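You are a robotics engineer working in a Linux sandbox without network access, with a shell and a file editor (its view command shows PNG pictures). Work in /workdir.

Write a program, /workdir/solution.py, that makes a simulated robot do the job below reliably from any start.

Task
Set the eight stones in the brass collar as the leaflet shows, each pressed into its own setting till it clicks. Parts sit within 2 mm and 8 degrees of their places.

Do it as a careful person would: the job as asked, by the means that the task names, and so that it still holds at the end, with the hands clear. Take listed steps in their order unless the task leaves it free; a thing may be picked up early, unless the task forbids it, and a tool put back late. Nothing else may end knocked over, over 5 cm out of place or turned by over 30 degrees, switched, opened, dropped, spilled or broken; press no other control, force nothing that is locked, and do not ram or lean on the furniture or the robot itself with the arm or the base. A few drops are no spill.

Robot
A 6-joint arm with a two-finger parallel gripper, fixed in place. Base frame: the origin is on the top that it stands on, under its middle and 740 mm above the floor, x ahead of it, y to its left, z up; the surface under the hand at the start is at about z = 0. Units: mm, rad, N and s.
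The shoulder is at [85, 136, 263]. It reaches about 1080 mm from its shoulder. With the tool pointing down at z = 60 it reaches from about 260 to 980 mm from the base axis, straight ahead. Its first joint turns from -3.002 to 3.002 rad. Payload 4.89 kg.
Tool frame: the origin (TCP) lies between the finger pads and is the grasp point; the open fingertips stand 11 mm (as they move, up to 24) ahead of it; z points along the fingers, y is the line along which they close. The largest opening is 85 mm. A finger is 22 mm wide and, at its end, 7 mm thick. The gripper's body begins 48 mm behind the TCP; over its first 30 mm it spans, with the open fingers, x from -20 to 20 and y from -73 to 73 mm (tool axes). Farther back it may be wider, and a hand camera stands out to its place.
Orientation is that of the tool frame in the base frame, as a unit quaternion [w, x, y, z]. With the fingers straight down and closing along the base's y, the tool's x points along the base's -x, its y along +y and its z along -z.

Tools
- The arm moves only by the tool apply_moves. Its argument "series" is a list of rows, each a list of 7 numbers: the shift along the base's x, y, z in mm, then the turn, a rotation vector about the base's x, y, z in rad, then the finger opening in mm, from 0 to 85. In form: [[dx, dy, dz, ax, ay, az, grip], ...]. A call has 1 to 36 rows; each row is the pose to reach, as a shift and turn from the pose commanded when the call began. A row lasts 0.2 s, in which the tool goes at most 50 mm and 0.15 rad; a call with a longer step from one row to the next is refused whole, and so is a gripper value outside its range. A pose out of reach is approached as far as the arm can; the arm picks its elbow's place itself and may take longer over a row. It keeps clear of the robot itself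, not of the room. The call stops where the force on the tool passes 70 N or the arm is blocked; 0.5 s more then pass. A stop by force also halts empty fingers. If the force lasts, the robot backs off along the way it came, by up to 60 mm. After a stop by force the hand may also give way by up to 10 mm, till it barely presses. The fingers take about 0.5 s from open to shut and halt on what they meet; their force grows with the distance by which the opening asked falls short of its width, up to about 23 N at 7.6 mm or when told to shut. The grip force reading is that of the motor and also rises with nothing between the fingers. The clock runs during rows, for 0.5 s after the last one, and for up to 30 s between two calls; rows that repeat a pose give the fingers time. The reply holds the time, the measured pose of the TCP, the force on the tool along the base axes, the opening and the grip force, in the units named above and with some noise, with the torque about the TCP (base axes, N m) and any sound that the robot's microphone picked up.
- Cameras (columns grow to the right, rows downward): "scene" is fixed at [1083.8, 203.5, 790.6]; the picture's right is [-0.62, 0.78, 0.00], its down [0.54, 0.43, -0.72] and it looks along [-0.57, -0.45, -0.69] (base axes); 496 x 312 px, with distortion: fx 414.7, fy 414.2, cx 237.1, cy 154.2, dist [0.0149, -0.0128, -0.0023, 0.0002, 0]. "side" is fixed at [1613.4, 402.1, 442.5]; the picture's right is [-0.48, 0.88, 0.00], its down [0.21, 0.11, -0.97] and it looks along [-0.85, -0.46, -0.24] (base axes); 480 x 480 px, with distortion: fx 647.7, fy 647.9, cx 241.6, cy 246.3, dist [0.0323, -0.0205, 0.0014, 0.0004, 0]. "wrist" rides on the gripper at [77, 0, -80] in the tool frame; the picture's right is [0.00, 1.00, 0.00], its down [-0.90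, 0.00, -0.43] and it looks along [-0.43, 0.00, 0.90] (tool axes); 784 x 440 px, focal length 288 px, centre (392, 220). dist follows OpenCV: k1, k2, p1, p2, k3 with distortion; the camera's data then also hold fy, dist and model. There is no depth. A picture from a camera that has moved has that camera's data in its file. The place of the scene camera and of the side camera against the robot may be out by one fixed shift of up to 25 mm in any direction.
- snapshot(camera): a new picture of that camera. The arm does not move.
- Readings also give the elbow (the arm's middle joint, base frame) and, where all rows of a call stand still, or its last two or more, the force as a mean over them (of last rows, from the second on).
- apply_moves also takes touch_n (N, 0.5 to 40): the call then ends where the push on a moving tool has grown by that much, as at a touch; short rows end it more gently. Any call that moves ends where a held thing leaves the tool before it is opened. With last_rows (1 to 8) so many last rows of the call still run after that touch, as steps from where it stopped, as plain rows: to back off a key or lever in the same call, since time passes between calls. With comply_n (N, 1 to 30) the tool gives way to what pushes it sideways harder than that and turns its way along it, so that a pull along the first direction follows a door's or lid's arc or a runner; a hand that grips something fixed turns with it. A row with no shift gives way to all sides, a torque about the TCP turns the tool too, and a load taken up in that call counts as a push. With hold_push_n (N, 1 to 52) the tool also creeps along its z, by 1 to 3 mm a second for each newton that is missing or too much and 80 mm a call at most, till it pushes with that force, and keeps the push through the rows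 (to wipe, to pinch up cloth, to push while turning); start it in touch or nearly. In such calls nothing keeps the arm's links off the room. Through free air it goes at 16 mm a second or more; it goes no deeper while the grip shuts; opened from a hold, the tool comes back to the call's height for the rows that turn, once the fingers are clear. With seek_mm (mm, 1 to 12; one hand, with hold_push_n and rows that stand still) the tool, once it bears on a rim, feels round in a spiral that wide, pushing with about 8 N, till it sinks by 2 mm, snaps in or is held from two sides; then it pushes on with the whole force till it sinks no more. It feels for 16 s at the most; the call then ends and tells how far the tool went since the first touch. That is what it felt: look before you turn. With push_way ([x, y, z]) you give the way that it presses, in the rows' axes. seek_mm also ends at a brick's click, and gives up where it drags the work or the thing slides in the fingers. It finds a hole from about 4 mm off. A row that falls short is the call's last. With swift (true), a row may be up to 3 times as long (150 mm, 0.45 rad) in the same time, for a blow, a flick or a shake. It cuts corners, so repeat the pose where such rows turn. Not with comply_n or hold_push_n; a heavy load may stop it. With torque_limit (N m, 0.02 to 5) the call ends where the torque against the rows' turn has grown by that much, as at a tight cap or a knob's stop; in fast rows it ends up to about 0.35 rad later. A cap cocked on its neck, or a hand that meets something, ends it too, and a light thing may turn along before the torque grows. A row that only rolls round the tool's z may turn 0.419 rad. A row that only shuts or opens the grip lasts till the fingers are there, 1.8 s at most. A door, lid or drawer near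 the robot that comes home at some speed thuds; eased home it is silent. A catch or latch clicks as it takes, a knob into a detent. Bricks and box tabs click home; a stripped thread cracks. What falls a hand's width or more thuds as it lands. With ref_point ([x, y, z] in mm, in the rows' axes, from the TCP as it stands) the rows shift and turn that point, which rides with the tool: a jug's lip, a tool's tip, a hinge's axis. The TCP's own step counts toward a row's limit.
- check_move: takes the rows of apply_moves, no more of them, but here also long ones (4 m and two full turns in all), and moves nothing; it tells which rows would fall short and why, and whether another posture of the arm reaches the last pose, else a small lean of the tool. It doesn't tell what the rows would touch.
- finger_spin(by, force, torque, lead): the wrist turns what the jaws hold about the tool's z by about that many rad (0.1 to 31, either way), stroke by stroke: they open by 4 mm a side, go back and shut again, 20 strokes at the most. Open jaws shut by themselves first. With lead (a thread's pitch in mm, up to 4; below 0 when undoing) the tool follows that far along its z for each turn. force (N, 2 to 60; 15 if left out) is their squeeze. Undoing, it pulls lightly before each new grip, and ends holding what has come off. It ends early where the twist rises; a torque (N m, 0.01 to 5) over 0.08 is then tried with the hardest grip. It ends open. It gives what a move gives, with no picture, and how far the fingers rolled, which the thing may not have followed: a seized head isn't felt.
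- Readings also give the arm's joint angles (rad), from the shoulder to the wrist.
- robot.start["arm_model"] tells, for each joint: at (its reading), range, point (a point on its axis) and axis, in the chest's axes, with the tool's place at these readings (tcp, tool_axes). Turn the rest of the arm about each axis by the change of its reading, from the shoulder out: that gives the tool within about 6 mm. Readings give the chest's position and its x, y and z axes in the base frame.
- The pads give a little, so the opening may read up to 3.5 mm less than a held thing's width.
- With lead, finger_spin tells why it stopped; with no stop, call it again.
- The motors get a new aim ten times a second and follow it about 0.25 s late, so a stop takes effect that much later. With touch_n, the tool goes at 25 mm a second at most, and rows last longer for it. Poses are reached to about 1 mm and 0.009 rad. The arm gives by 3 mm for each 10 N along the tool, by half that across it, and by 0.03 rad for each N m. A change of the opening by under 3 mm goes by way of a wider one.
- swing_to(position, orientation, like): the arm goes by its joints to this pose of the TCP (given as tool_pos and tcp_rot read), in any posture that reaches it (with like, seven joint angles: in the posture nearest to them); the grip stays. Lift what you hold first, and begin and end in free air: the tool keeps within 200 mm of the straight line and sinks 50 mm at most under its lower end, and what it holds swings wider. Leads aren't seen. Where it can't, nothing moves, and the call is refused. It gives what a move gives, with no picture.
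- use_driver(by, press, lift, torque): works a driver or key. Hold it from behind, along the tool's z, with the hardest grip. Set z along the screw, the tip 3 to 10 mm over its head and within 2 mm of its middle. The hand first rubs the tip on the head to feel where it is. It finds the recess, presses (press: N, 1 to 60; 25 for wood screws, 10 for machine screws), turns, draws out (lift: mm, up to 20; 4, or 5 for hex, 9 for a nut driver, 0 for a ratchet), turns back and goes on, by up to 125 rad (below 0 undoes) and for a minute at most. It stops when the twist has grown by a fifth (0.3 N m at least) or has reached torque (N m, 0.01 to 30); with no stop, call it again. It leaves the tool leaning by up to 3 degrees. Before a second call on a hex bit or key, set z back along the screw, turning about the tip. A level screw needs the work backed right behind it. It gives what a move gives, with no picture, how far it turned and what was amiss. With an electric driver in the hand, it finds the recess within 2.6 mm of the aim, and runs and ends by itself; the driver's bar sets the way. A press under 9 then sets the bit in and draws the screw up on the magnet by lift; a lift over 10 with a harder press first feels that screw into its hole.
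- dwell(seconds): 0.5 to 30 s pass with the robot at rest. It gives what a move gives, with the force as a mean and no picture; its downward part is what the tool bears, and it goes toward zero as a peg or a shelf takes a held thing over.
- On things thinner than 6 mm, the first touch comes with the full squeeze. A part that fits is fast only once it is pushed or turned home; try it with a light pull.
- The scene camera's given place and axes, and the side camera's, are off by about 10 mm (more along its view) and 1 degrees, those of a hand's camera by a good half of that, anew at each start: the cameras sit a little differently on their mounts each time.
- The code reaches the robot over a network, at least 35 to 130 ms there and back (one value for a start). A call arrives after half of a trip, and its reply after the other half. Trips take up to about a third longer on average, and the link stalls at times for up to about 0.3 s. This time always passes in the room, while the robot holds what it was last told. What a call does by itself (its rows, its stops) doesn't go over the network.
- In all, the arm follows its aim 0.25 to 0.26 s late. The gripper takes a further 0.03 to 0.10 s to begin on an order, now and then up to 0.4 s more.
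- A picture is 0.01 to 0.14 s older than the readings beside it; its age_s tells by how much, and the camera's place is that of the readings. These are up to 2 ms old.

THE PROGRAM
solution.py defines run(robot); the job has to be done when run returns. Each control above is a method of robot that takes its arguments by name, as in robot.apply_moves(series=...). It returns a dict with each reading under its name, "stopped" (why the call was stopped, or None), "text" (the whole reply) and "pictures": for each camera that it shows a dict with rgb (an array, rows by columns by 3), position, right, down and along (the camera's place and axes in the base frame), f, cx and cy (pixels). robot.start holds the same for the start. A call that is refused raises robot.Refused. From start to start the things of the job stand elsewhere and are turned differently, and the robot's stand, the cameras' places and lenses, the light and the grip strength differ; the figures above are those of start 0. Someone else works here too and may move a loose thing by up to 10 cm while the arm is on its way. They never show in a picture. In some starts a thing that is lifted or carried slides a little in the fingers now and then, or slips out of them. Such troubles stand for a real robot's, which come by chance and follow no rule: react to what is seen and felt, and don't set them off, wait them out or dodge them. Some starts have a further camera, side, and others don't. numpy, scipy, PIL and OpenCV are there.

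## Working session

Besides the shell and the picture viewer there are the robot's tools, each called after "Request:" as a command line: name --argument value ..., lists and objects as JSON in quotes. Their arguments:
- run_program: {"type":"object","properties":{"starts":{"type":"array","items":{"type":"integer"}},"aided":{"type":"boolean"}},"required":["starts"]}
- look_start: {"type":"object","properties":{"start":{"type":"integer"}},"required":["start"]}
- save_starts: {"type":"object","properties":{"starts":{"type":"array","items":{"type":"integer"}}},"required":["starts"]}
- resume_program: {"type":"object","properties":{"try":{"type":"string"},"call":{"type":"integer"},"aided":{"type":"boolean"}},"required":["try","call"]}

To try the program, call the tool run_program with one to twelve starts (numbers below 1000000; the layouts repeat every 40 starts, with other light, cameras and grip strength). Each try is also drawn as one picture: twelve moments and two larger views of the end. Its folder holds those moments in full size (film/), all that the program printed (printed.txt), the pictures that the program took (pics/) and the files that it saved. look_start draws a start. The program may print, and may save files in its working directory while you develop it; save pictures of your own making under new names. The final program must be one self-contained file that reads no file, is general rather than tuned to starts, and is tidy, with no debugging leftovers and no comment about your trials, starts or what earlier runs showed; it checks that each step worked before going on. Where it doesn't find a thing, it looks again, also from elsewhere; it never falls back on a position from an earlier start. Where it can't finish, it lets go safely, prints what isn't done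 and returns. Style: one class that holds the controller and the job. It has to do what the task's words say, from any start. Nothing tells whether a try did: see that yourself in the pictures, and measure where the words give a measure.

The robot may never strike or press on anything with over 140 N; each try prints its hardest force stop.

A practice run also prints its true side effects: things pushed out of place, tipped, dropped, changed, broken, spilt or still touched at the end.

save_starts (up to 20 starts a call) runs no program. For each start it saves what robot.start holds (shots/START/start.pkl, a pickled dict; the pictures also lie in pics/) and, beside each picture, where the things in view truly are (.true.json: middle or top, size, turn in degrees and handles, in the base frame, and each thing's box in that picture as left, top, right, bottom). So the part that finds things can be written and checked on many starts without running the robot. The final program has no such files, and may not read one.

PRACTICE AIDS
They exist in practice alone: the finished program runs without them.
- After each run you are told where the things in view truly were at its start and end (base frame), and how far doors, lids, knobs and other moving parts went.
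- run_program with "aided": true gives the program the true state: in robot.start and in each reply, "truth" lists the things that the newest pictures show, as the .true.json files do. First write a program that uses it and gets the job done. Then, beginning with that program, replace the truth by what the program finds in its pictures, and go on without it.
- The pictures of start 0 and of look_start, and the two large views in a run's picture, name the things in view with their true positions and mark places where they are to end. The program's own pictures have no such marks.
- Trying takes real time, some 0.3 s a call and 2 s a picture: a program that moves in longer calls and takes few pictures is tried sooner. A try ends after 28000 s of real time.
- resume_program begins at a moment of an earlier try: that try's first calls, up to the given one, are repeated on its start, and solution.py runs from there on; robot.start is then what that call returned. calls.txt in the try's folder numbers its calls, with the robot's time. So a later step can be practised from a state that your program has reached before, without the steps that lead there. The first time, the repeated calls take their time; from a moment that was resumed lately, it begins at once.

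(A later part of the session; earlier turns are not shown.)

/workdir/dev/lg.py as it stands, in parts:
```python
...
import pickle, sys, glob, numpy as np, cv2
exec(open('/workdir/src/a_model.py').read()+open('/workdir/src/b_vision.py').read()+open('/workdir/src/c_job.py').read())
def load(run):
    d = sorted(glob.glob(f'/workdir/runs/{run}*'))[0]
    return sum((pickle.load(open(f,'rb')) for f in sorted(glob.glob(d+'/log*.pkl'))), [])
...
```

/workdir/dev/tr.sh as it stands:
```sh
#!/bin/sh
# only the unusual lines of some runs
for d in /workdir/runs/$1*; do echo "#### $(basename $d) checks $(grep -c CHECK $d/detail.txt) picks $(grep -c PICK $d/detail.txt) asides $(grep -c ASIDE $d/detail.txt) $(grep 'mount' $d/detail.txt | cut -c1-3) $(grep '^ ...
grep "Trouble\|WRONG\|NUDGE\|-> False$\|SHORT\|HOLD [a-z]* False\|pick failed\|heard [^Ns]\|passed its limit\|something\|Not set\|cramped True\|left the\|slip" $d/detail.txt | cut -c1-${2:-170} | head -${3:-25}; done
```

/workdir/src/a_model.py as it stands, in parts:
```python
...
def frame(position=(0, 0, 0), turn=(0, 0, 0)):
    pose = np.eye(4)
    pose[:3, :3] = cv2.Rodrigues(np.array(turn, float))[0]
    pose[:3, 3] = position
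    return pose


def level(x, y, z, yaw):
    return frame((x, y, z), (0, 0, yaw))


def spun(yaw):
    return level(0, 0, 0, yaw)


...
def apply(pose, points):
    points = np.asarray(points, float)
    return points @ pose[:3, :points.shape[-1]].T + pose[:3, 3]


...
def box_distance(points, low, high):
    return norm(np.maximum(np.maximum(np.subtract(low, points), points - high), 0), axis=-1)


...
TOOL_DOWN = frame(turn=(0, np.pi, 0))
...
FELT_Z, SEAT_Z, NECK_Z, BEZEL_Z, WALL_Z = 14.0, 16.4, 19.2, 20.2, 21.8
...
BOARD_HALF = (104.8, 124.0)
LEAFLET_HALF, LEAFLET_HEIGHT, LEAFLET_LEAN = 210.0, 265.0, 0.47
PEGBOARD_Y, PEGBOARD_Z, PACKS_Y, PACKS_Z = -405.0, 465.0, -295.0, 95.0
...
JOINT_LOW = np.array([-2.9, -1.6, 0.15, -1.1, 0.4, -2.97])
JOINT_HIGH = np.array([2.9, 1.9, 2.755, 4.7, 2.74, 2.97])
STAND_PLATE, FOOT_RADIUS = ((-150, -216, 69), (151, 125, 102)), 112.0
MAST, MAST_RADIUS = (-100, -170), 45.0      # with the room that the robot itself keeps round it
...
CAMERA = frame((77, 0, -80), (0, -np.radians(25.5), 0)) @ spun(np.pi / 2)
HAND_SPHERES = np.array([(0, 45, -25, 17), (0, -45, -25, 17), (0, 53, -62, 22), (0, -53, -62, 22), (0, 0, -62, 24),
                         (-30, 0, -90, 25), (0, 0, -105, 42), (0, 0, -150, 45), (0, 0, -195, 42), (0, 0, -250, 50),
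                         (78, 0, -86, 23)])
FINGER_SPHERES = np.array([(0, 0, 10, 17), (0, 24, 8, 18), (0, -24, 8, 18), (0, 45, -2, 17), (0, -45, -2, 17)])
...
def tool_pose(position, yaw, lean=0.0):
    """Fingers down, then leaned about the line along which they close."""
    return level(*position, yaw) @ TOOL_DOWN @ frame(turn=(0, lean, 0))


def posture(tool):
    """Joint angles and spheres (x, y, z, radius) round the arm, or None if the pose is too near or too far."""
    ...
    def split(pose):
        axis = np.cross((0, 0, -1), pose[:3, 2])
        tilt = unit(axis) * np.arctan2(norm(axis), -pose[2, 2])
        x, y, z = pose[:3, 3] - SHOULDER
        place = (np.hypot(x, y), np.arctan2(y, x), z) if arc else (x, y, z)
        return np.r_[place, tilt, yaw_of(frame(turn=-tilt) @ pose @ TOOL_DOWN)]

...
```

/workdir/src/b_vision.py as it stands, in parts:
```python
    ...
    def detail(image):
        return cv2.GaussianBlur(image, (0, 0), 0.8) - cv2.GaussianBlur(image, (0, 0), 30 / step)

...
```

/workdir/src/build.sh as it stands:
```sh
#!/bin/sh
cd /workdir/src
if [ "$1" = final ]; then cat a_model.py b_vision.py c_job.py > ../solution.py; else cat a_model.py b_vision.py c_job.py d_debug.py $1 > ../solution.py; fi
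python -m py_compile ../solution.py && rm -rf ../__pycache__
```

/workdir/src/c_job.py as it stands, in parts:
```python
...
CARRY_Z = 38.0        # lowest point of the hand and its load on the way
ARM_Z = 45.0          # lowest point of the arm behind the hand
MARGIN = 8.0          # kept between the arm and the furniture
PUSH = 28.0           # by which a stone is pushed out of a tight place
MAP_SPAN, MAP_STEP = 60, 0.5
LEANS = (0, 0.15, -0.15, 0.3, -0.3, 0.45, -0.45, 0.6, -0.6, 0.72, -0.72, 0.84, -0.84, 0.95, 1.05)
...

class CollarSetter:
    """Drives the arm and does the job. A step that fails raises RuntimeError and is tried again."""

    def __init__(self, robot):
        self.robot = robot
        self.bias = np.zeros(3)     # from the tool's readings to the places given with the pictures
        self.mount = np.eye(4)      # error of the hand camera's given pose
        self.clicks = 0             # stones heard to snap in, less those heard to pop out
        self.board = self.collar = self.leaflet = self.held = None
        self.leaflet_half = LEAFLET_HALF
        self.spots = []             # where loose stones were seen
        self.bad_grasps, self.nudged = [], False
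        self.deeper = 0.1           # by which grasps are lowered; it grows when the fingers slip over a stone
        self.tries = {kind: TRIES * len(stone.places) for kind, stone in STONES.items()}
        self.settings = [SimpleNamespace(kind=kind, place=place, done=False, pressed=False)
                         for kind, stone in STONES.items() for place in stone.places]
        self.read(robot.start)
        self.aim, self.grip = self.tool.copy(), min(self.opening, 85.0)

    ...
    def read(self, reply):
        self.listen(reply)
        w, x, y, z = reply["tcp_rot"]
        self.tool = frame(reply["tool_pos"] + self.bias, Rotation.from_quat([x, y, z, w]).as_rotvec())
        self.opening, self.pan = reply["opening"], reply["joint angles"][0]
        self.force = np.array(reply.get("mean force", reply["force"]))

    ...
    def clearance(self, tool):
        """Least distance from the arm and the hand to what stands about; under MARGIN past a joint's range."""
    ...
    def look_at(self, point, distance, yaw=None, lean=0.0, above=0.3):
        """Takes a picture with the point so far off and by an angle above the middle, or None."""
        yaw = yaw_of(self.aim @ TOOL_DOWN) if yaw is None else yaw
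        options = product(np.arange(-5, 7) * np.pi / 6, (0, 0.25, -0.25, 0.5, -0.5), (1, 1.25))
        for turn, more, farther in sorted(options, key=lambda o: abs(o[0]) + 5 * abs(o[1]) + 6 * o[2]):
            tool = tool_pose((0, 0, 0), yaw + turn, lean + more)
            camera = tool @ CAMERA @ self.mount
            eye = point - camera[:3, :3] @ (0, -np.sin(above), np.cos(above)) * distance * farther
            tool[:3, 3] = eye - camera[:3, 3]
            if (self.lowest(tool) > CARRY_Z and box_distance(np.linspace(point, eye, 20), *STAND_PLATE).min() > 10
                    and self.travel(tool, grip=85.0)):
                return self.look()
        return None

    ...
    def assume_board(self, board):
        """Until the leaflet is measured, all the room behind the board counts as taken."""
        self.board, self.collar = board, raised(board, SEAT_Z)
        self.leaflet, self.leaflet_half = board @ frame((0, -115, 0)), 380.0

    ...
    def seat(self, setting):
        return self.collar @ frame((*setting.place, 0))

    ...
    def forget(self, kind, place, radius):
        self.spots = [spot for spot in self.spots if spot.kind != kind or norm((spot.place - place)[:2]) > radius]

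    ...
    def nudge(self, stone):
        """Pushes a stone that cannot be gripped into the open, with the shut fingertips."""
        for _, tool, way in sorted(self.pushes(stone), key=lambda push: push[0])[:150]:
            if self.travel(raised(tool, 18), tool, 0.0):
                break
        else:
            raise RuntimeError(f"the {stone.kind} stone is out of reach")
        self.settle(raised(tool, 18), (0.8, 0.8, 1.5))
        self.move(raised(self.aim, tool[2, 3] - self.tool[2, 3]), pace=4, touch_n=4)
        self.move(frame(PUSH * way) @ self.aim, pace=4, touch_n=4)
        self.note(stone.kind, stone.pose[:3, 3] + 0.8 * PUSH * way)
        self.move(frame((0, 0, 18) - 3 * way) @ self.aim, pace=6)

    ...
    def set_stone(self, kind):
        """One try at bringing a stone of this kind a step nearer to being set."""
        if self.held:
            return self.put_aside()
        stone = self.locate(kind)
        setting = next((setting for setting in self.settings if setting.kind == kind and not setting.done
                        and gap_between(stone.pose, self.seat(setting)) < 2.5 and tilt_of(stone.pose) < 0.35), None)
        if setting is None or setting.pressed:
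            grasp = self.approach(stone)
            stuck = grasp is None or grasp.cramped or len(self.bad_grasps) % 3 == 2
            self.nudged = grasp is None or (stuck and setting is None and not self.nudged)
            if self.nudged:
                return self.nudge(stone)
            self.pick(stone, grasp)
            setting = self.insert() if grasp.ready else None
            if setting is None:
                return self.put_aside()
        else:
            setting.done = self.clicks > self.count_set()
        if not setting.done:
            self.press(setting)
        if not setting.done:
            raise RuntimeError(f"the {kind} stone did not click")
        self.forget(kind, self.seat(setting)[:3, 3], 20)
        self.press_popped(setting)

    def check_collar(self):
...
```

```bash
cd /workdir && python - <<'E'
p='src/c_job.py'; s=open(p).read()
def rep(a,b):
    global s
    assert s.count(a)==1,(s.count(a),a)
    s=s.replace(a,b)
rep('''        options = product(np.arange(-5, 7) * np.pi / 6, (0, 0.25, -0.25, 0.5, -0.5), (1, 1.25))
        for turn, more, farther in sorted(options, key=lambda o: abs(o[0]) + 5 * abs(o[1]) + 6 * o[2]):
            tool = tool_pose((0, 0, 0), yaw + turn, lean + more)
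            camera = tool @ CAMERA @ self.mount
            eye = point - camera[:3, :3] @ (0, -np.sin(above), np.cos(above)) * distance * farther
''','''        options = product(np.arange(-5, 7) * np.pi / 6, (0, 0.25, -0.25, 0.5, -0.5), (1, 1.25), {above, 0, 0.3})
        for turn, more, farther, angle in sorted(
                options, key=lambda o: abs(o[0]) + 5 * abs(o[1]) + 6 * o[2] + 3 * (o[3] != above)):
            tool = tool_pose((0, 0, 0), yaw + turn, lean + more + above - angle)
            camera = tool @ CAMERA @ self.mount
            eye = point - camera[:3, :3] @ (0, -np.sin(angle), np.cos(angle)) * distance * farther
''')
open(p,'w').write(s)
E
cat > dev/y7.py <<'E'
"""per layout: how many grasps and views each stone has"""
exec(open('/workdir/dev/lg.py').read())
import re
np.set_printoptions(suppress=True, precision=1, linewidth=200)
class Fake:
    def __init__(s,start): s.start=start; s.n=0
    def check_move(s,series): s.n+=1; return dict(text='ok')
lay={}
for d in sorted(glob.glob('runs/03[0-9]_*')+glob.glob('runs/02[89]_*')):
    try: t=open(d+'/detail.txt').read()
    except: continue
    m=re.search(r'collar \[(\S+) (\S+) (\S+) yaw (\S+)',t); l=re.search(r'^leaflet \[(\S+) (\S+) \S+ yaw (\S+).*?\] 215.0 .*?(\[\(.*\)\])',t,re.M)
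    if m and l:
        sp=eval(l.group(4)); k=int(d.split('start')[1])%40
        if len([s for s in sp if s[2]>0.4])>=len(lay.get(k,[0,0,[]])[2]):
            lay[k]=(level(*map(float,m.groups()[:2]),0,np.radians(float(m.group(4)))),level(*map(float,l.groups()[:2]),0,np.radians(float(l.group(3)))),[s for s in sp if s[2]>0.4])
print(len(lay),[k for k in range(40) if k not in lay]); pickle.dump(lay,open('dev/lay.pkl','wb'))
start=pickle.load(open('shots/1/start.pkl','rb'))
for k,(board,leaflet,spots) in sorted(lay.items()):
    c=CollarSetter(Fake(start)); c.assume_board(board); c.leaflet,c.leaflet_half=leaflet,215; c.grip=85
    seats=[max(c.clearance(tool_pose(apply(c.seat(s),(0,0,28)),y)) for y in np.arange(8)*np.pi/4) for s in c.settings]
    if min(seats)<20: print('layout',k,'seats',np.array(seats))
    for kind,(x,y),_ in spots:
        n=sum(c.clearance(frame((x,y,4.8))@spun(a)@TOOL_DOWN@frame(turn=(0,lean,0))@frame((0,0,-22)))>=MARGIN for a in np.arange(24)*np.pi/12 for lean in LEANS)
        if n<25:
            v=[]
            for dist,above in ((165,0.3),(185,-0.3)):
                got=[]; c.travel=lambda tool,grip=None: got.append(c.clearance(tool)>=MARGIN) and False
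                c.look_at(np.array([x,y,7.]),dist,0,0,above); v.append(sum(got))
            print(k,kind,x,y,'grasps',n,'views',v)
E
python dev/y7.py
```

```text
39 [0]
layout 1 seats [13.2 13.2 13.2 13.2 13.2 13.2 13.2 13.2]
layout 2 seats [13.2 13.2 13.2 13.2 13.2 13.2 13.2 13.2]
layout 3 seats [13.2 13.2 13.2 13.2 13.2 13.2 13.2 13.2]
layout 4 seats [13.2 13.2 13.2 13.2 13.2 13.2 13.2 13.2]
4 jade -19.0 -351.0 grasps 7 views [np.int64(21), np.int64(37)]
layout 5 seats [13.2 13.2 13.2 13.2 13.2 13.2 13.2 13.2]
layout 6 seats [13.2 13.2 13.2 13.2 13.2 13.2 13.2 13.2]
6 jade 124.0 -245.0 grasps 5 views [np.int64(37), np.int64(57)]
layout 7 seats [13.2 13.2 13.2 13.2 13.2 13.2 13.2 13.2]
layout 8 seats [13.2 13.2 13.2 13.2 13.2 13.2 13.2 13.2]
layout 9 seats [13.2 13.2 13.2 13.2 13.2 13.2 13.2 13.2]
layout 10 seats [13.2 13.2 13.2 13.2 13.2 13.2 13.2 13.2]
layout 11 seats [13.2 13.2 13.2 13.2 13.2 13.2 13.2 13.2]
layout 12 seats [13.2 13.2 13.2 13.2 13.2 13.2 13.2 13.2]
12 lapis 27.0 -360.0 grasps 24 views [np.int64(47), np.int64(68)]
layout 13 seats [13.2 13.2 13.2 13.2 13.2 13.2 13.2 13.2]
13 lapis 178.0 -94.0 grasps 14 views [np.int64(22), np.int64(41)]
layout 14 seats [13.2 13.2 13.2 13.2 13.2 13.2 13.2 13.2]
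14 coral -20.0 -880.0 grasps 15 views [np.int64(78), np.int64(115)]
layout 15 seats [13.2 13.2 13.2 13.2 13.2 13.2 13.2 13.2]
layout 16 seats [13.2 13.2 13.2 13.2 13.2 13.2 13.2 13.2]
layout 17 seats [13.2 13.2 13.2 13.2 13.2 13.2 13.2 13.2]
layout 18 seats [13.2 13.2 13.2 13.2 13.2 13.2 13.2 13.2]
18 amber -13.0 -279.0 grasps 10 views [np.int64(12), np.int64(25)]
layout 19 seats [13.2 13.2 13.2 13.2 13.2 13.2 13.2 13.2]
19 lapis 44.0 -274.0 grasps 22 views [np.int64(23), np.int64(38)]
layout 20 seats [13.2 13.2 13.2 13.2 13.2 13.2 13.2 13.2]
layout 21 seats [13.2 13.2 13.2 13.2 13.2 13.2 13.2 13.2]
layout 22 seats [13.2 13.2 13.2 13.2 13.2 13.2 13.2 13.2]
layout 23 seats [13.2 13.2 13.2 13.2 13.2 13.2 13.2 13.2]
layout 24 seats [13.2 13.2 13.2 13.2 13.2 13.2 13.2 13.2]
layout 25 seats [13.2 13.2 13.2 13.2 13.2 13.2 13.2 13.2]
layout 26 seats [13.2 13.2 13.2 13.2 13.2 13.2 13.2 13.2]
layout 27 seats [13.2 13.2 13.2 13.2 13.2 13.2 13.2 13.2]
layout 28 seats [13.2 13.2 13.2 13.2 13.2 13.2 13.2 13.2]
layout 29 seats [13.2 13.2 13.2 13.2 13.2 13.2 13.2 13.2]
layout 30 seats [13.2 13.2 13.2 13.2 13.2 13.2 13.2 13.2]
layout 31 seats [13.2 13.2 13.2 13.2 13.2 13.2 13.2 13.2]
31 lapis 184.0 -39.0 grasps 12 views [np.int64(24), np.int64(43)]
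layout 32 seats [13.2 13.2 13.2 13.2 13.2 13.2 13.2 13.2]
layout 33 seats [13.2 13.2 13.2 13.2 13.2 13.2 13.2 13.2]
layout 34 seats [13.2 13.2 13.2 13.2 13.2 13.2 13.2 13.2]
layout 35 seats [13.2 13.2 13.2 13.2 13.2 13.2 13.2 13.2]
layout 36 seats [13.2 13.2 13.2 13.2 13.2 13.2 13.2 13.2]
layout 37 seats [13.2 13.2 13.2 13.2 13.2 13.2 13.2 13.2]
37 lapis -57.0 -324.0 grasps 1 views [np.int64(11), np.int64(24)]
layout 38 seats [13.2 13.2 13.2 13.2 13.2 13.2 13.2 13.2]
layout 39 seats [13.2 13.2 13.2 13.2 13.2 13.2 13.2 13.2]
39 jade 15.0 -270.0 grasps 13 views [np.int64(14), np.int64(27)]
```

```bash
cd /workdir && cat > dev/y8.py <<'E'
exec(open('/workdir/dev/lg.py').read())
np.set_printoptions(suppress=True, precision=0, linewidth=200)
lay=pickle.load(open('dev/lay.pkl','rb'))
k,x,y=int(sys.argv[1]),float(sys.argv[2]),float(sys.argv[3])
board,leaflet,_=lay[k]
c=CollarSetter(SimpleNamespace(start=pickle.load(open('shots/1/start.pkl','rb')))); c.assume_board(board); c.leaflet,c.leaflet_half=leaflet,215
def why(tool):
    if (arm := posture(tool)) is None: return 'reach',-99
    joints, links = arm
    pl = np.minimum(joints - JOINT_LOW, JOINT_HIGH - joints)
    hand = np.vstack([FINGER_SPHERES, HAND_SPHERES]); R=np.r_[hand[:, 3], links[:, 3]]
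    centres = np.vstack([apply(tool, hand[:, :3]), links[:, :3]])
    D={'plate':box_distance(centres,*STAND_PLATE),'mast':norm(centres[:, :2] - MAST, axis=1) - MAST_RADIUS}
    centres[:5, 2] = centres[:5, 2].clip(CARRY_Z + 15)
    D['floor']=centres[:, 2] - np.r_[[10] * len(hand), [ARM_Z] * len(links)]
    p=apply(inv(c.board), centres); X,Y,Z=apply(inv(c.leaflet), centres).T
    D['board']=box_distance(p, (-BOARD_HALF[0], -BOARD_HALF[1], 0), (*BOARD_HALF, WALL_Z))
    D['packs']=np.maximum(p[:, 1] - PACKS_Y, Z - PACKS_Z)
    D['leaf']=np.max([np.abs(X) - 215, Z - LEAFLET_HEIGHT, Y * np.cos(LEAFLET_LEAN) + Z * np.sin(LEAFLET_LEAN)], 0)
    o=[(f'{n}{(d-R).argmin()}',(d-R).min()) for n,d in D.items()]+[(f'q{pl.argmin()}',8+200*pl.min())]
    return min(o,key=lambda o:o[1])
Ls=sorted(LEANS)
print('    ',*[f'{l:11}' for l in Ls])
for a in range(24):
    row=[why(frame((x,y,4.8))@spun(a*np.pi/12)@TOOL_DOWN@frame(turn=(0,l,0))@frame((0,0,-22))) for l in Ls]
    if max(r[1] for r in row)>-15: print(f'{a*15:4}',*[f'{n:>7}{v:4.0f}' if v>-25 else ' '*11 for n,v in row])
E
python dev/y8.py 37 -57 -323;python dev/y8.py 6 124 -245; python dev/y8.py 4 -19 -350
```

```text
           -0.84       -0.72        -0.6       -0.45        -0.3       -0.15           0        0.15         0.3        0.45         0.6        0.72        0.84        0.95        1.05
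   0                                                                                                                          mast17 -10  mast17   6 plate16   4 plate16  -8            
  15                                                                                                                          mast21 -17 plate16 -13                                    
 120 floor15 -14   leaf7 -11   leaf7 -11                                                                                                                                                
 135 board15 -23   leaf5 -11   leaf5 -11  mast25 -18                                                                                                                                    
 150 board15 -18 board15  -9   leaf3  -6  mast21 -19                                                                                                                                    
 165 floor15 -14 floor15   2  mast17  -2                                                                                                                                                
 180 floor15 -14 floor15   2  mast17 -10                                                                                                                                                
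 195             plate16 -13  mast21 -17                                                                                                                                                
 300                                                                                                                           leaf8 -11   leaf8 -11   leaf6 -13   leaf6 -16   leaf6 -18
 315                                                                                                              mast25 -18   leaf6 -11   leaf6 -11   leaf6 -10   leaf6 -10 board10 -12
 330                                                                                                              mast21 -19   leaf4  -6   leaf4  -5   leaf4  -3   leaf4  -2 board10  -5
 345                                                                                                                          mast17  -2   leaf4   7   leaf4   8  floor5   5 floor10  -0
           -0.84       -0.72        -0.6       -0.45        -0.3       -0.15           0        0.15         0.3        0.45         0.6        0.72        0.84        0.95        1.05
   0              plate7 -21  plate7 -22  plate7 -22  plate7 -22  plate7 -22  plate7 -22  plate7 -22  plate7 -22  plate7 -12  plate7  -2  plate7   6  floor5   9  floor5   5 floor10  -0
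  15                                      plate7 -22  plate7 -22  plate7 -22  plate7 -22  plate7 -22  plate7 -22  plate7 -22  plate7 -17  plate7  -9  plate7  -1  floor5   5 floor10  -0
  30                                                  plate7 -22  plate7 -22  plate7 -22  plate7 -22  plate7 -22  plate7 -22  plate7 -22  plate7 -21  plate7 -14  plate7  -6 floor10  -0
  45                                                  mast17 -17  plate7 -22  plate7 -22                                      plate7 -22  plate7 -21  plate7 -14 plate17 -22            
  90                                                  leaf15 -16  leaf15  -1      q2 -15                                                                                                
 105                          leaf15 -19  leaf15  -7  leaf15   5 plate10  -1      q2 -15                                                                                                
 120   leaf7 -20   leaf7 -15   leaf7 -11   leaf7  -6   leaf7  -1 plate10   0      q2 -15                                                                                                
 135 floor15 -14 board15  -7   leaf5  -4   leaf5  -3   leaf5   1  plate8  -3      q2 -15                                                                                                
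 150 board15 -17 board15  -8   leaf5   4   leaf3   4  plate8  -1  plate8 -12  plate8 -22                                                                                                
 165 floor15 -14 floor15   2  plate6  10  plate8   0  plate8 -11  plate8 -22  plate8 -22                                                                                                
 180 floor15 -14 floor15   2  plate8  -2  plate8 -12  plate8 -22  plate8 -22  plate8 -22  plate8 -22  plate8 -22  plate8 -22  plate8 -22  plate8 -21                                    
 195 floor15 -14  plate8  -9  plate8 -17  plate8 -22  plate8 -22  plate8 -22  plate8 -22  plate8 -22  plate8 -22  plate8 -22                                                            
 210 floor15 -14  plate8 -21  plate8 -22  plate8 -22  plate8 -22  plate8 -22  plate8 -22  plate8 -22  plate8 -22                                                                        
 225 floor15 -14  plate8 -21  plate8 -22                                      plate8 -22  plate8 -22  mast17 -17                                                                        
 240                                                                          plate8 -20  plate8  -9  mast17 -14  mast17 -22                                                            
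 255                                                                              q2 -15 plate15  -2  mast17  -3  leaf10  -7                                                            
 270                                                                              q2 -15 plate15  -2 plate15   6  leaf10   4  leaf10  -9                                                
 285                                                                              q2 -15 plate15  -2 plate15   6   leaf8   3   leaf8  -6   leaf8 -13                                    
 300                                                                              q2 -15 plate15  -2   leaf8  -1   leaf8  -6   leaf8 -11   leaf8 -15   leaf8 -20   leaf8 -24            
 315                                                                              q2 -15  plate7  -3   leaf6   1   leaf6  -3   leaf6  -4   leaf6  -5   leaf6  -7   leaf8  -9   leaf8 -12
 330                                                                          plate7 -22  plate7 -12  plate7  -1   leaf4   4   leaf6   4   leaf6   4   leaf6   3   leaf6   2 floor10  -0
 345                                                                          plate7 -22  plate7 -22  plate7 -11  plate7   0  plate5  10  floor5  13  floor5   9  floor5   5 floor10  -0
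           -0.84       -0.72        -0.6       -0.45        -0.3       -0.15           0        0.15         0.3        0.45         0.6        0.72        0.84        0.95        1.05
   0                                                                                                              mast17  -1  board6   5  board6   1  board6  -3  board6  -7  board6 -11
  15                                                                                                              mast17 -10  board6   6  board6   4 plate16  -8                        
  30                                                                                                              mast21 -19  mast21  -3 plate16 -24                                    
  90 board15 -23 board15 -10  mast27 -18                                                                                                                                                
 105 board15 -23 board15 -10  mast27  -3  mast26 -13  mast24 -25                                                                                                                        
 120 board15 -23 board15 -10 board15   5  mast26  -2  mast24 -17                                                                                                                        
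 135 board15 -23 board15 -10 board15   5  mast26   6  mast24 -12                                                                                                                        
 150 board15 -23 board15 -10  board5   5  board5   8  mast21 -12                                                                                                                        
 165 floor15 -14 board15  -6  board5   5  board5   8  mast17 -17                                                                                                                        
 180 floor15 -14  board5   1  board5   5  mast17  -1                                                                                                                                    
 195 floor15 -14 floor15   2  board5   6  mast17 -10                                                                                                                                    
 210             plate16 -24  mast21  -3  mast21 -19                                                                                                                                    
 270                                                                                                                          mast27 -18  mast27 -10  board5   1  board5  -4 board10 -12
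 285                                                                                                  mast24 -25  mast26 -13  mast27  -3  mast27   8  floor5   9 board10  -1 board10 -12
 300                                                                                                  mast24 -17  mast26  -2  mast27  11  board6   7  board6   3 board10  -1 board10 -12
 315                                                                                                  mast24 -12  mast26   6  board6   5  board6   1  board6  -3  board6  -7 board10 -12
 330                                                                                                  mast21 -12  board6   8  board6   5  board6   1  board6  -3  board6  -7 board10 -12
 345                                                                                                  mast17 -17  board6   8  board6   5  board6   1  board6  -3  board6  -7  board6 -11
```

```bash
cd /workdir && python - <<'E'
import re
p='src/c_job.py'; s=open(p).read()
head,body=s.split('class CollarSetter:')
body=re.sub(r'\bMARGIN\b','self.margin',body).replace('under self.margin past','under the margin past')
s=head+'class CollarSetter:'+body
def rep(a,b):
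    global s
    assert s.count(a)==1,(s.count(a),a)
    s=s.replace(a,b)
rep('''        self.leaflet_half = LEAFLET_HALF
''','''        self.leaflet_half, self.margin = LEAFLET_HALF, MARGIN
''')
rep('''MARGIN = 8.0          # kept between the arm and the furniture
''','''MARGIN = 8.0          # kept between the arm and the furniture
THIN_MARGIN = 2.0     # the same, for a stone that cannot be reached otherwise
''')
rep('''            raise RuntimeError(f"the {stone.kind} stone is out of reach")
''','''            self.margin = THIN_MARGIN
            raise RuntimeError(f"the {stone.kind} stone is out of reach")
''')
rep('''        self.forget(kind, self.seat(setting)[:3, 3], 20)
''','''        self.forget(kind, self.seat(setting)[:3, 3], 20)
        self.margin = MARGIN
''')
open(p,'w').write(s)
E
awk 'length>120{print FILENAME":"FNR": "length}' src/[abc]_*.py; grep -n "self.margin" src/c_job.py
```

```text
29:        self.leaflet_half, self.margin = LEAFLET_HALF, MARGIN
123:        return min(*(np.min(distances, 0) - np.r_[hand[:, 3], links[:, 3]]), self.margin + 200 * play)
139:        return max(poses, key=lambda pose: min(self.clearance(pose), self.margin))
144:        return all(self.clearance(pose) >= min(tight + 0.3 * max(norm((pose - self.aim)[:3, 3]) - 60, 0), self.margin)
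161:        if min(self.clearance(pose) for pose in (goal, goal if then is None else then)) < self.margin:
474:            if self.clearance(tool) < self.margin or abs(posture(tool)[0][5]) > 2.9:
519:                if self.clearance(tool) < self.margin - 8:
529:                if self.clearance(grasp.tool) >= self.margin:
550:                    and min(self.clearance(tool), self.clearance(frame(PUSH * way) @ tool)) >= self.margin):
618:            self.margin = THIN_MARGIN
647:            awkward = not any(self.clearance(lying @ hold) > self.margin + 5 for hold in holds)
757:        self.margin = MARGIN
```

```bash
cd /workdir && echo "MARGIN = 12.5" > dev/x_m12.py && sh src/build.sh ../dev/x_m12.py
```

```text
(no output)
```

Request:
run_program --starts '[517,46,164,18]' --aided true

```text
start 517: the program ran to its end; ended at 452 s after 438 calls; force stops 0; side effects: none; picture: runs/038_start517/film.png
truly, at the start (base frame, mm): oval turquoise stone middle [165.0, -732.0, 11.0], turned 73.0 degrees; teardrop amber stone middle [349.0, -174.0, 7.0], turned -45.0 degrees; six-sided coral stone middle [355.0, -495.0, 7.0], turned 140.0 degrees; six-sided coral stone middle [231.0, -656.0, 7.0], turned 67.0 degrees; square lapis stone middle [158.0, -826.0, 11.0], turned -62.0 degrees; square lapis stone middle [-57.0, -323.0, 7.0], turned 35.0 degrees; round jade stone middle [171.0, -866.0, 11.0], turned 104.0 degrees; round jade stone middle [370.0, -395.0, 7.0], turned 131.0 degrees; leaflet middle [-153.0, -598.0, 133.0], turned 87.0 degrees; pack of polishing cloths middle [-215.0, -930.0, 45.0], turned 87.0 degrees; stone tray middle [172.0, -793.0, 5.0], turned 107.0 degrees
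truly, at the end (base frame, mm): oval turquoise stone middle [194.0, -501.0, 23.0], turned 91.0 degrees; teardrop amber stone middle [237.0, -501.0, 23.0], turned 90.0 degrees; six-sided coral stone middle [181.0, -538.0, 23.0], turned 89.0 degrees; six-sided coral stone middle [182.0, -463.0, 23.0], turned 89.0 degrees; square lapis stone middle [158.0, -564.0, 23.0], turned 0.0 degrees; square lapis stone middle [158.0, -436.0, 23.0], turned -90.0 degrees; round jade stone middle [129.0, -425.0, 23.0], turned -28.0 degrees; round jade stone middle [129.0, -576.0, 23.0], turned 143.0 degrees; brass collar middle [148.0, -500.0, 17.0], turned 90.0 degrees; stone tray middle [160.0, -240.0, 5.0], turned 90.0 degrees; leaflet middle [-153.0, -598.0, 133.0], turned 87.0 degrees; stone tray middle [172.0, -793.0, 5.0], turned 107.0 degrees
All eight stones are set.
END t 452.1 clicks 8 looks 52

start 46: the program ran to its end; ended at 368 s after 417 calls; force stops 0; side effects: none; picture: runs/038_start46/film.png
truly, at the start (base frame, mm): oval turquoise stone middle [495.0, -421.0, 7.0], turned 63.0 degrees; teardrop amber stone middle [446.0, -178.0, 7.0], turned -10.0 degrees; six-sided coral stone middle [248.0, -260.0, 7.0], turned -96.0 degrees; six-sided coral stone middle [651.0, -289.0, 7.0], turned 129.0 degrees; square lapis stone middle [478.0, -600.0, 7.0], turned 156.0 degrees; square lapis stone middle [495.0, -118.0, 7.0], turned -131.0 degrees; round jade stone middle [509.0, -492.0, 11.0], turned -49.0 degrees; round jade stone middle [125.0, -243.0, 7.0], turned -137.0 degrees; brass collar middle [387.0, -320.0, 17.0], turned 135.0 degrees; leaflet middle [197.0, -519.0, 133.0], turned 132.0 degrees; stone tray middle [580.0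, -495.0, 5.0], turned 135.0 degrees
truly, at the end (base frame, mm): oval turquoise stone middle [421.0, -287.0, 23.0], turned 135.0 degrees; teardrop amber stone middle [451.0, -256.0, 23.0], turned 135.0 degrees; six-sided coral stone middle [438.0, -322.0, 23.0], turned 134.0 degrees; six-sided coral stone middle [385.0, -269.0, 23.0], turned 135.0 degrees; square lapis stone middle [350.0, -267.0, 23.0], turned 135.0 degrees; square lapis stone middle [440.0, -358.0, 23.0], turned -46.0 degrees; round jade stone middle [428.0, -386.0, 23.0], turned -8.0 degrees; round jade stone middle [321.0, -280.0, 23.0], turned -63.0 degrees; brass collar middle [388.0, -320.0, 17.0], turned 135.0 degrees; stone tray middle [580.0, -495.0, 5.0], turned 135.0 degrees; leaflet middle [197.0, -519.0, 133.0], turned 132.0 degrees; stone tray middle [212.0, -127.0, 5.0], turned 135.0 degrees
All eight stones are set.
END t 367.8 clicks 8 looks 49

start 164: the program ran to its end; ended at 2683 s after 2500 calls; force stops 1, the hardest at 70 N; side effects: none; picture: runs/038_start164/film.png
truly, at the start (base frame, mm): oval turquoise stone middle [-3.0, -647.0, 7.0], turned -159.0 degrees; teardrop amber stone middle [132.0, -354.0, 7.0], turned -23.0 degrees; six-sided coral stone middle [295.0, -473.0, 7.0], turned -178.0 degrees; six-sided coral stone middle [149.0, -641.0, 7.0], turned 156.0 degrees; square lapis stone middle [107.0, -840.0, 11.0], turned 94.0 degrees; square lapis stone middle [238.0, -358.0, 7.0], turned 2.0 degrees; round jade stone middle [-9.0, -774.0, 7.0], turned 168.0 degrees; round jade stone middle [-19.0, -349.0, 7.0], turned 158.0 degrees; brass collar middle [98.0, -500.0, 17.0], turned 90.0 degrees; leaflet middle [-185.0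, -451.0, 133.0], turned 98.0 degrees; stone tray middle [136.0, -785.0, 5.0], turned 69.0 degrees; stone tray middle [110.0, -240.0, 5.0], turned 90.0 degrees
truly, at the end (base frame, mm): oval turquoise stone middle [30.0, -640.0, 7.0], turned -163.0 degrees; teardrop amber stone middle [92.0, -506.0, 26.0], turned -41.0 degrees; six-sided coral stone middle [131.0, -463.0, 23.0], turned 150.0 degrees; six-sided coral stone middle [131.0, -538.0, 23.0], turned 30.0 degrees; square lapis stone middle [67.0, -501.0, 26.0], turned 12.0 degrees; square lapis stone middle [238.0, -358.0, 7.0], turned 2.0 degrees; round jade stone middle [-9.0, -774.0, 7.0], turned 168.0 degrees; round jade stone middle [68.0, -499.0, 39.0], turned 73.0 degrees; brass collar middle [97.0, -500.0, 17.0], turned 90.0 degrees; leaflet middle [-185.0, -451.0, 133.0], turned 98.0 degrees; stone tray middle [110.0, -240.0, 5.0], turned 90.0 degrees; stone tray middle [137.0, -784.0, 5.0], turned 69.0 degrees
Not set: turquoise, amber, lapis, lapis, jade, jade
END t 2683.1 clicks 2 looks 374

start 18: the program ran to its end; ended at 428 s after 449 calls; force stops 0; side effects: none; picture: runs/038_start18/film.png
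truly, at the start (base frame, mm): oval turquoise stone middle [-20.0, -824.0, 11.0], turned 8.0 degrees; teardrop amber stone middle [-12.0, -277.0, 7.0], turned 88.0 degrees; six-sided coral stone middle [281.0, -387.0, 7.0], turned -123.0 degrees; six-sided coral stone middle [188.0, -825.0, 7.0], turned 173.0 degrees; square lapis stone middle [164.0, -669.0, 7.0], turned 126.0 degrees; square lapis stone middle [112.0, -343.0, 7.0], turned -123.0 degrees; round jade stone middle [302.0, -541.0, 7.0], turned -58.0 degrees; round jade stone middle [162.0, -358.0, 7.0], turned 168.0 degrees; brass collar middle [98.0, -500.0, 17.0], turned 90.0 degrees; stone tray middle [36.0, -792.0, 5.0], turned 90.0 degrees
truly, at the end (base frame, mm): oval turquoise stone middle [144.0, -499.0, 23.0], turned 90.0 degrees; teardrop amber stone middle [187.0, -499.0, 23.0], turned 90.0 degrees; six-sided coral stone middle [132.0, -537.0, 23.0], turned 150.0 degrees; six-sided coral stone middle [132.0, -462.0, 23.0], turned -150.0 degrees; square lapis stone middle [108.0, -563.0, 23.0], turned 0.0 degrees; square lapis stone middle [108.0, -435.0, 23.0], turned -90.0 degrees; round jade stone middle [79.0, -574.0, 23.0], turned -46.0 degrees; round jade stone middle [79.0, -424.0, 23.0], turned 105.0 degrees; brass collar middle [98.0, -499.0, 17.0], turned 90.0 degrees; stone tray middle [110.0, -240.0, 5.0], turned 90.0 degrees; leaflet middle [-218.0, -515.0, 133.0], turned 87.0 degrees; stone tray middle [36.0, -792.0, 5.0], turned 90.0 degrees
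All eight stones are set.
END t 427.5 clicks 8 looks 50
```

```bash
cd /workdir; sh dev/tr.sh 038 150 14
```

```text
#### 038_start164 checks 0 picks 76 asides 15 10  ] 215.0 [
      pick failed: op 26.4 width 29.6 off [0.6  0.62 0.32]
Trouble: the grip on the turquoise stone failed
      pick failed: op 26.0 width 29.6 off [-0.01 -0.52  0.5 ]
Trouble: the grip on the turquoise stone failed
   t=106.8 NUDGE
      pick failed: op 26.3 width 29.6 off [ 0.4  -0.93  0.53]
Trouble: the grip on the turquoise stone failed
      pick failed: op 25.7 width 29.6 off [-0.36 -0.75  0.97]
Trouble: the grip on the turquoise stone failed
   t=160.8 heard None stop stopped in row 3: the held thing left the tool; the commande z 38.5 F [0.7, -0.5, 0.5] op 26.6
Trouble while getting the hand free: stopped in row 3: the held thing left the tool
      pick failed: op 26.9 width 29.6 off [-0.81 -0.42  0.46]
Trouble: the grip on the turquoise stone failed
   t=189.6 NUDGE
#### 038_start18 checks 0 picks 10 asides 2 10  ] 215.0 [
   t=373.8 heard pop stop  z 45.1 F [-0.1, 0.2, 0.2] op 23.8
#### 038_start46 checks 0 picks 9 asides 1 10  ] 215.0 [
   t=238.3 heard pop stop  z 44.6 F [-0.2, 0.5, 0.7] op 30.3
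   t=264.2 NUDGE
Trouble: the jade stone is out of reach
#### 038_start517 checks 0 picks 10 asides 1 10  ] 215.0 [
   t=213.5 NUDGE
Trouble: the lapis stone is out of reach
   t=287.9 heard None stop stopped in row 3: the held thing left the tool; the commande z 62.7 F [0.4, 0.4, 0.7] op 6.8
      pick failed: op 6.8 width 19.5 off [ 1.19  0.72 12.3 ]
Trouble: stopped in row 3: the held thing left the tool
```

```bash
cd /workdir; grep -v "settle\|steer\|look #\|grasps \|CHECK" runs/038_start164/detail.txt | cut -c1-170 | sed -n '1,90p'
```

```text
10 mount [ -0.49   5.67 -18.82] [-4.6   9.66  2.5 ] collar [97.4 -500.3 17.0 yaw -90.0 tilt 0.0]
leaflet [-92.6 -436.2 0.6 yaw -82.5 tilt 0.0] 215.0 [-64.0 -190.0 0.0 yaw 7.5 tilt 0.0] [('turquoise', [-5.0, -649.0], 0.67), ('amber', [132.0, -354.0], 0.52), ('coral', 
== t=43.9 turquoise clicks 0
      MEASURE turquoise tilt 1 q 1.00 0.3s
      WAY [0.] [tilt 1 z -0.0 q [1. 1.]] [tilt 179 z -3.7 q []]
      refit turquoise n=2 [-3.0 -647.4 -0.0 yaw 21.3 tilt 0.0] q 0.99 (free z -0.0 tilt 1 q 1.00) | err [-0.  -0.4 -0.5] tilt 0
      refit turquoise n=3 [-3.0 -647.6 -0.0 yaw 21.3 tilt 0.0] q 0.97 (free z -0.2 tilt 1 q 0.97) | err [-0.  -0.6 -0.5] tilt 0
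   t=55.4 PICK cost 0.0 ready True cramped False lean 0 tilt 0
        grip 26.1 -> 26.4 z 28.1 F [-0.45 -0.02  0.86]
      pick failed: op 26.4 width 29.6 off [0.6  0.62 0.32]
Trouble: the grip on the turquoise stone failed
== t=61.2 turquoise clicks 0
      MEASURE turquoise tilt 1 q 1.00 0.3s
      WAY [0.] [tilt 1 z -0.2 q [1. 1.]] [tilt 179 z -3.9 q []]
      refit turquoise n=2 [-2.1 -647.3 -0.0 yaw 20.9 tilt 0.0] q 0.99 (free z -0.2 tilt 1 q 0.99) | err [-0.1 -0.3 -0.5] tilt 0
      refit turquoise n=3 [-2.2 -647.2 -0.0 yaw 20.8 tilt 0.0] q 0.96 (free z -0.2 tilt 1 q 0.96) | err [-0.2 -0.2 -0.5] tilt 0
   t=73.6 PICK cost 0.0 ready True cramped False lean 0 tilt 0
        grip 26.1 -> 26.0 z 28.2 F [-0.07  0.11  1.91]
      pick failed: op 26.0 width 29.6 off [-0.01 -0.52  0.5 ]
Trouble: the grip on the turquoise stone failed
== t=82.5 turquoise clicks 0
      MEASURE turquoise tilt 1 q 1.00 0.3s
      WAY [0.] [tilt 1 z 0.3 q [1. 1.]] [tilt 179 z -3.4 q []]
      refit turquoise n=2 [-2.5 -647.1 0.0 yaw 21.2 tilt 0.0] q 1.00 (free z 0.3 tilt 1 q 1.00) | err [-0.5 -0.1 -0.5] tilt 0
      refit turquoise n=3 [-2.6 -647.0 0.0 yaw 21.1 tilt 0.0] q 0.86 (free z 0.1 tilt 1 q 0.86) | err [-0.6 -0.  -0.5] tilt 0
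   t=106.8 NUDGE
== t=118.6 turquoise clicks 0
      MEASURE turquoise tilt 0 q 0.96 0.3s
      WAY [0.] [tilt 0 z -0.3 q [1.   0.94]] [tilt 180 z -3.9 q []]
      refit turquoise n=2 [21.4 -640.1 -0.0 yaw 23.7 tilt 0.0] q 0.96 (free z -0.2 tilt 0 q 0.96) | err [-0.6 -0.1 -0.5] tilt 0
      refit turquoise n=3 [21.4 -640.0 -0.0 yaw 23.7 tilt 0.0] q 0.90 (free z -0.3 tilt 1 q 0.90) | err [-0.6 -0.  -0.5] tilt 0
   t=128.2 PICK cost 0.0 ready True cramped False lean 0 tilt 0
        grip 26.1 -> 26.3 z 28.3 F [0.33 0.05 2.34]
      pick failed: op 26.3 width 29.6 off [ 0.4  -0.93  0.53]
Trouble: the grip on the turquoise stone failed
== t=133.8 turquoise clicks 0
      MEASURE turquoise tilt 1 q 1.00 0.3s
      WAY [0.] [tilt 1 z 0.2 q [1. 1.]] [tilt 179 z -3.5 q []]
      refit turquoise n=2 [21.5 -640.1 0.0 yaw 23.4 tilt 0.0] q 1.00 (free z 0.2 tilt 1 q 1.00) | err [-0.5 -0.1 -0.5] tilt 0
      refit turquoise n=3 [21.6 -640.2 0.0 yaw 23.3 tilt 0.0] q 0.92 (free z 0.1 tilt 1 q 0.93) | err [-0.4 -0.2 -0.5] tilt 0
   t=154.1 PICK cost 0.0 ready True cramped False lean 0 tilt 0
        grip 26.1 -> 25.7 z 28.7 F [0.45 0.92 4.43]
      pick failed: op 25.7 width 29.6 off [-0.36 -0.75  0.97]
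Trouble: the grip on the turquoise stone failed
   t=160.8 heard None stop stopped in row 3: the held thing left the tool; the commande z 38.5 F [0.7, -0.5, 0.5] op 26.6
Trouble while getting the hand free: stopped in row 3: the held thing left the tool
== t=161.9 turquoise clicks 0
      MEASURE turquoise tilt 0 q 1.00 0.3s
      WAY [0.] [tilt 0 z -0.1 q [1.   0.98]] [tilt 180 z -3.7 q []]
      refit turquoise n=2 [21.4 -640.6 0.0 yaw 22.9 tilt 0.0] q 0.99 (free z -0.1 tilt 0 q 0.99) | err [-0.6 -0.6 -0.5] tilt 0
      refit turquoise n=3 [21.4 -640.6 -0.0 yaw 22.8 tilt 0.0] q 0.94 (free z -0.3 tilt 0 q 0.94) | err [-0.6 -0.6 -0.5] tilt 0
   t=170.2 PICK cost 10.0 ready True cramped False lean 0 tilt 0
        grip 26.1 -> 26.9 z 28.2 F [0.22 0.43 2.84]
      pick failed: op 26.9 width 29.6 off [-0.81 -0.42  0.46]
Trouble: the grip on the turquoise stone failed
== t=177.2 turquoise clicks 0
      MEASURE turquoise tilt 1 q 0.96 0.3s
      WAY [0.] [tilt 1 z -0.1 q [0.99 0.94]] [tilt 179 z -3.8 q []]
      refit turquoise n=2 [20.3 -640.7 -0.0 yaw 22.5 tilt 0.0] q 0.97 (free z -0.1 tilt 2 q 0.96) | err [-0.7 -0.7 -0.5] tilt 0
      refit turquoise n=3 [20.3 -640.5 0.0 yaw 22.6 tilt 0.0] q 0.91 (free z 0.0 tilt 1 q 0.93) | err [-0.7 -0.5 -0.5] tilt 0
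   t=189.6 NUDGE
   t=198.4 heard None stop stopped in row 7: the force on the tool changed by as much a z 32.4 F [0.0, -0.4, 0.3] op 0.1
== t=199.8 turquoise clicks 0
      MEASURE turquoise tilt 1 q 1.00 0.3s
      WAY [0.] [tilt 1 z 0.5 q [1.   0.99]] [tilt 180 z -3.2 q []]
      refit turquoise n=2 [35.3 -640.0 0.0 yaw 22.9 tilt 0.0] q 1.00 (free z 0.5 tilt 1 q 0.99) | err [-0.7 -0.  -0.5] tilt 0
      refit turquoise n=3 [35.3 -640.0 0.0 yaw 22.8 tilt 0.0] q 0.96 (free z 0.4 tilt 1 q 0.97) | err [-0.7  0.  -0.5] tilt 0
   t=208.5 PICK cost 0.0 ready True cramped False lean 0 tilt 0
        grip 26.1 -> 26.5 z 28.4 F [0.39 0.33 3.07]
      pick failed: op 26.5 width 29.6 off [-0.4  -0.08  0.65]
Trouble: the grip on the turquoise stone failed
== t=215.4 turquoise clicks 0
      MEASURE turquoise tilt 2 q 1.00 0.3s
      WAY [0.] [tilt 1 z 0.5 q [1. 1.]] [tilt 178 z -3.2 q []]
      refit turquoise n=2 [35.2 -640.4 0.0 yaw 22.2 tilt 0.0] q 1.00 (free z 0.5 tilt 1 q 1.00) | err [ 0.2 -0.4 -0.5] tilt 0
      refit turquoise n=3 [35.1 -640.6 0.0 yaw 22.2 tilt 0.0] q 0.90 (free z 0.3 tilt 1 q 0.88) | err [ 0.1 -0.6 -0.5] tilt 0
   t=234.2 PICK cost 0.0 ready True cramped False lean 0 tilt 0
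        grip 26.1 -> 26.7 z 28.2 F [0.01 0.16 2.44]
      pick failed: op 26.7 width 29.6 off [0.42 0.26 0.43]
Trouble: the grip on the turquoise stone failed
== t=240.0 turquoise clicks 0
      MEASURE turquoise tilt 1 q 0.96 0.3s
      WAY [0.] [tilt 1 z -0.2 q [0.96 0.97]] [tilt 179 z -3.9 q []]
      refit turquoise n=2 [35.8 -640.5 -0.0 yaw 21.9 tilt 0.0] q 0.96 (free z -0.2 tilt 1 q 0.96) | err [-0.2 -0.5 -0.5] tilt 0
      refit turquoise n=3 [35.9 -640.5 -0.0 yaw 21.8 tilt 0.0] q 0.89 (free z -0.4 tilt 1 q 0.90) | err [-0.1 -0.5 -0.5] tilt 0
   t=248.2 PICK cost 10.0 ready True cramped False lean 0 tilt 0
        grip 26.1 -> 27.0 z 28.3 F [0.   0.25 2.83]
      pick failed: op 27.0 width 29.6 off [0.3  0.   0.52]
Trouble: the grip on the turquoise stone failed
== t=254.8 turquoise clicks 0
```

```bash
cd /workdir && grep -n "passed\|70 N\|limit" runs/038_start164/detail.txt | head; grep -h "held \[" runs/037_start444/detail.txt runs/037_start124/detail.txt runs/038_start164/detail.txt | cut -c1-100 | head -50
```

```text
522:   t=793.4 heard None stop stopped in row 3: the force on the tool passed its limit at  z 37.2 F [-0.4, 0.7, 2.9] op 10.8
524:Trouble: stopped in row 3: the force on the tool passed its limit at 70 N (the readings are from after the stop)
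   t=79.9 held [ 0.36  0.   27.34] op 30.0 width 29.6
   t=124.2 held [-4.47  0.   28.41] op 21.5 width 21.7
   t=158.0 held [ 0.92  0.   27.92] op 24.2 width 23.6
   t=190.2 held [-0.26  0.   28.64] op 24.1 width 23.6
   t=223.1 held [-0.37  0.   28.02] op 19.9 width 19.5
   t=269.9 held [-7.33  0.   28.45] op 20.1 width 19.5
   t=308.3 held [ 7.2 -0.  28. ] op 17.7 width 17.6
   t=336.3 held [-0.27  0.   28.24] op 18.1 width 17.6
   t=368.9 held [ 0.17 -0.   28.72] op 18.0 width 17.6
   t=71.1 held [-0.17  0.   27.51] op 30.1 width 29.6
   t=118.8 held [-3.98  0.   28.34] op 21.4 width 21.7
   t=154.2 held [ 1.05  0.   27.79] op 23.9 width 23.6
   t=185.3 held [-0.18  0.   28.  ] op 23.8 width 23.6
   t=221.1 held [-6.89 -0.   28.27] op 20.0 width 19.5
   t=262.7 held [-0.36  0.   28.37] op 19.8 width 19.5
   t=312.8 held [ 0.11  0.   28.14] op 17.6 width 17.6
   t=367.4 held [ 8.96  0.   27.64] op 17.5 width 17.6
   t=394.9 held [ 0.21  0.   28.09] op 17.6 width 17.6
   t=526.1 held [-4.34 -0.   28.05] op 21.7 width 21.7
   t=847.9 held [-0.58  0.   26.89] op 23.6 width 23.6
   t=962.3 held [-0.08  0.   27.15] op 23.3 width 23.6
   t=1179.7 held [ 7.24  0.   27.11] op 20.0 width 19.5
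   t=1211.6 held [-4.47 -0.   20.46] op 20.1 width 19.5
   t=1288.2 held [-0.08  0.   17.27] op 19.9 width 19.5
   t=1324.6 held [ 2.72 -0.   17.96] op 20.6 width 19.5
   t=1359.5 held [-0.2   0.   15.93] op 19.9 width 19.5
   t=1395.0 held [-4.73  0.   22.18] op 20.1 width 19.5
   t=1582.2 held [ 8.69 -0.   19.7 ] op 20.3 width 19.5
   t=1615.1 held [ 4.61  0.   26.87] op 20.2 width 19.5
   t=1644.9 held [ 0.67  0.   16.35] op 20.0 width 19.5
   t=1711.8 held [ 1.95  0.   23.53] op 19.9 width 19.5
   t=1743.2 held [-3.73  0.   22.19] op 20.2 width 19.5
   t=1864.8 held [ 5.46  0.   16.24] op 20.0 width 19.5
   t=1983.5 held [-10.52   0.    25.68] op 16.7 width 17.6
   t=2514.6 held [ 1.94  0.   23.64] op 17.1 width 17.6
```

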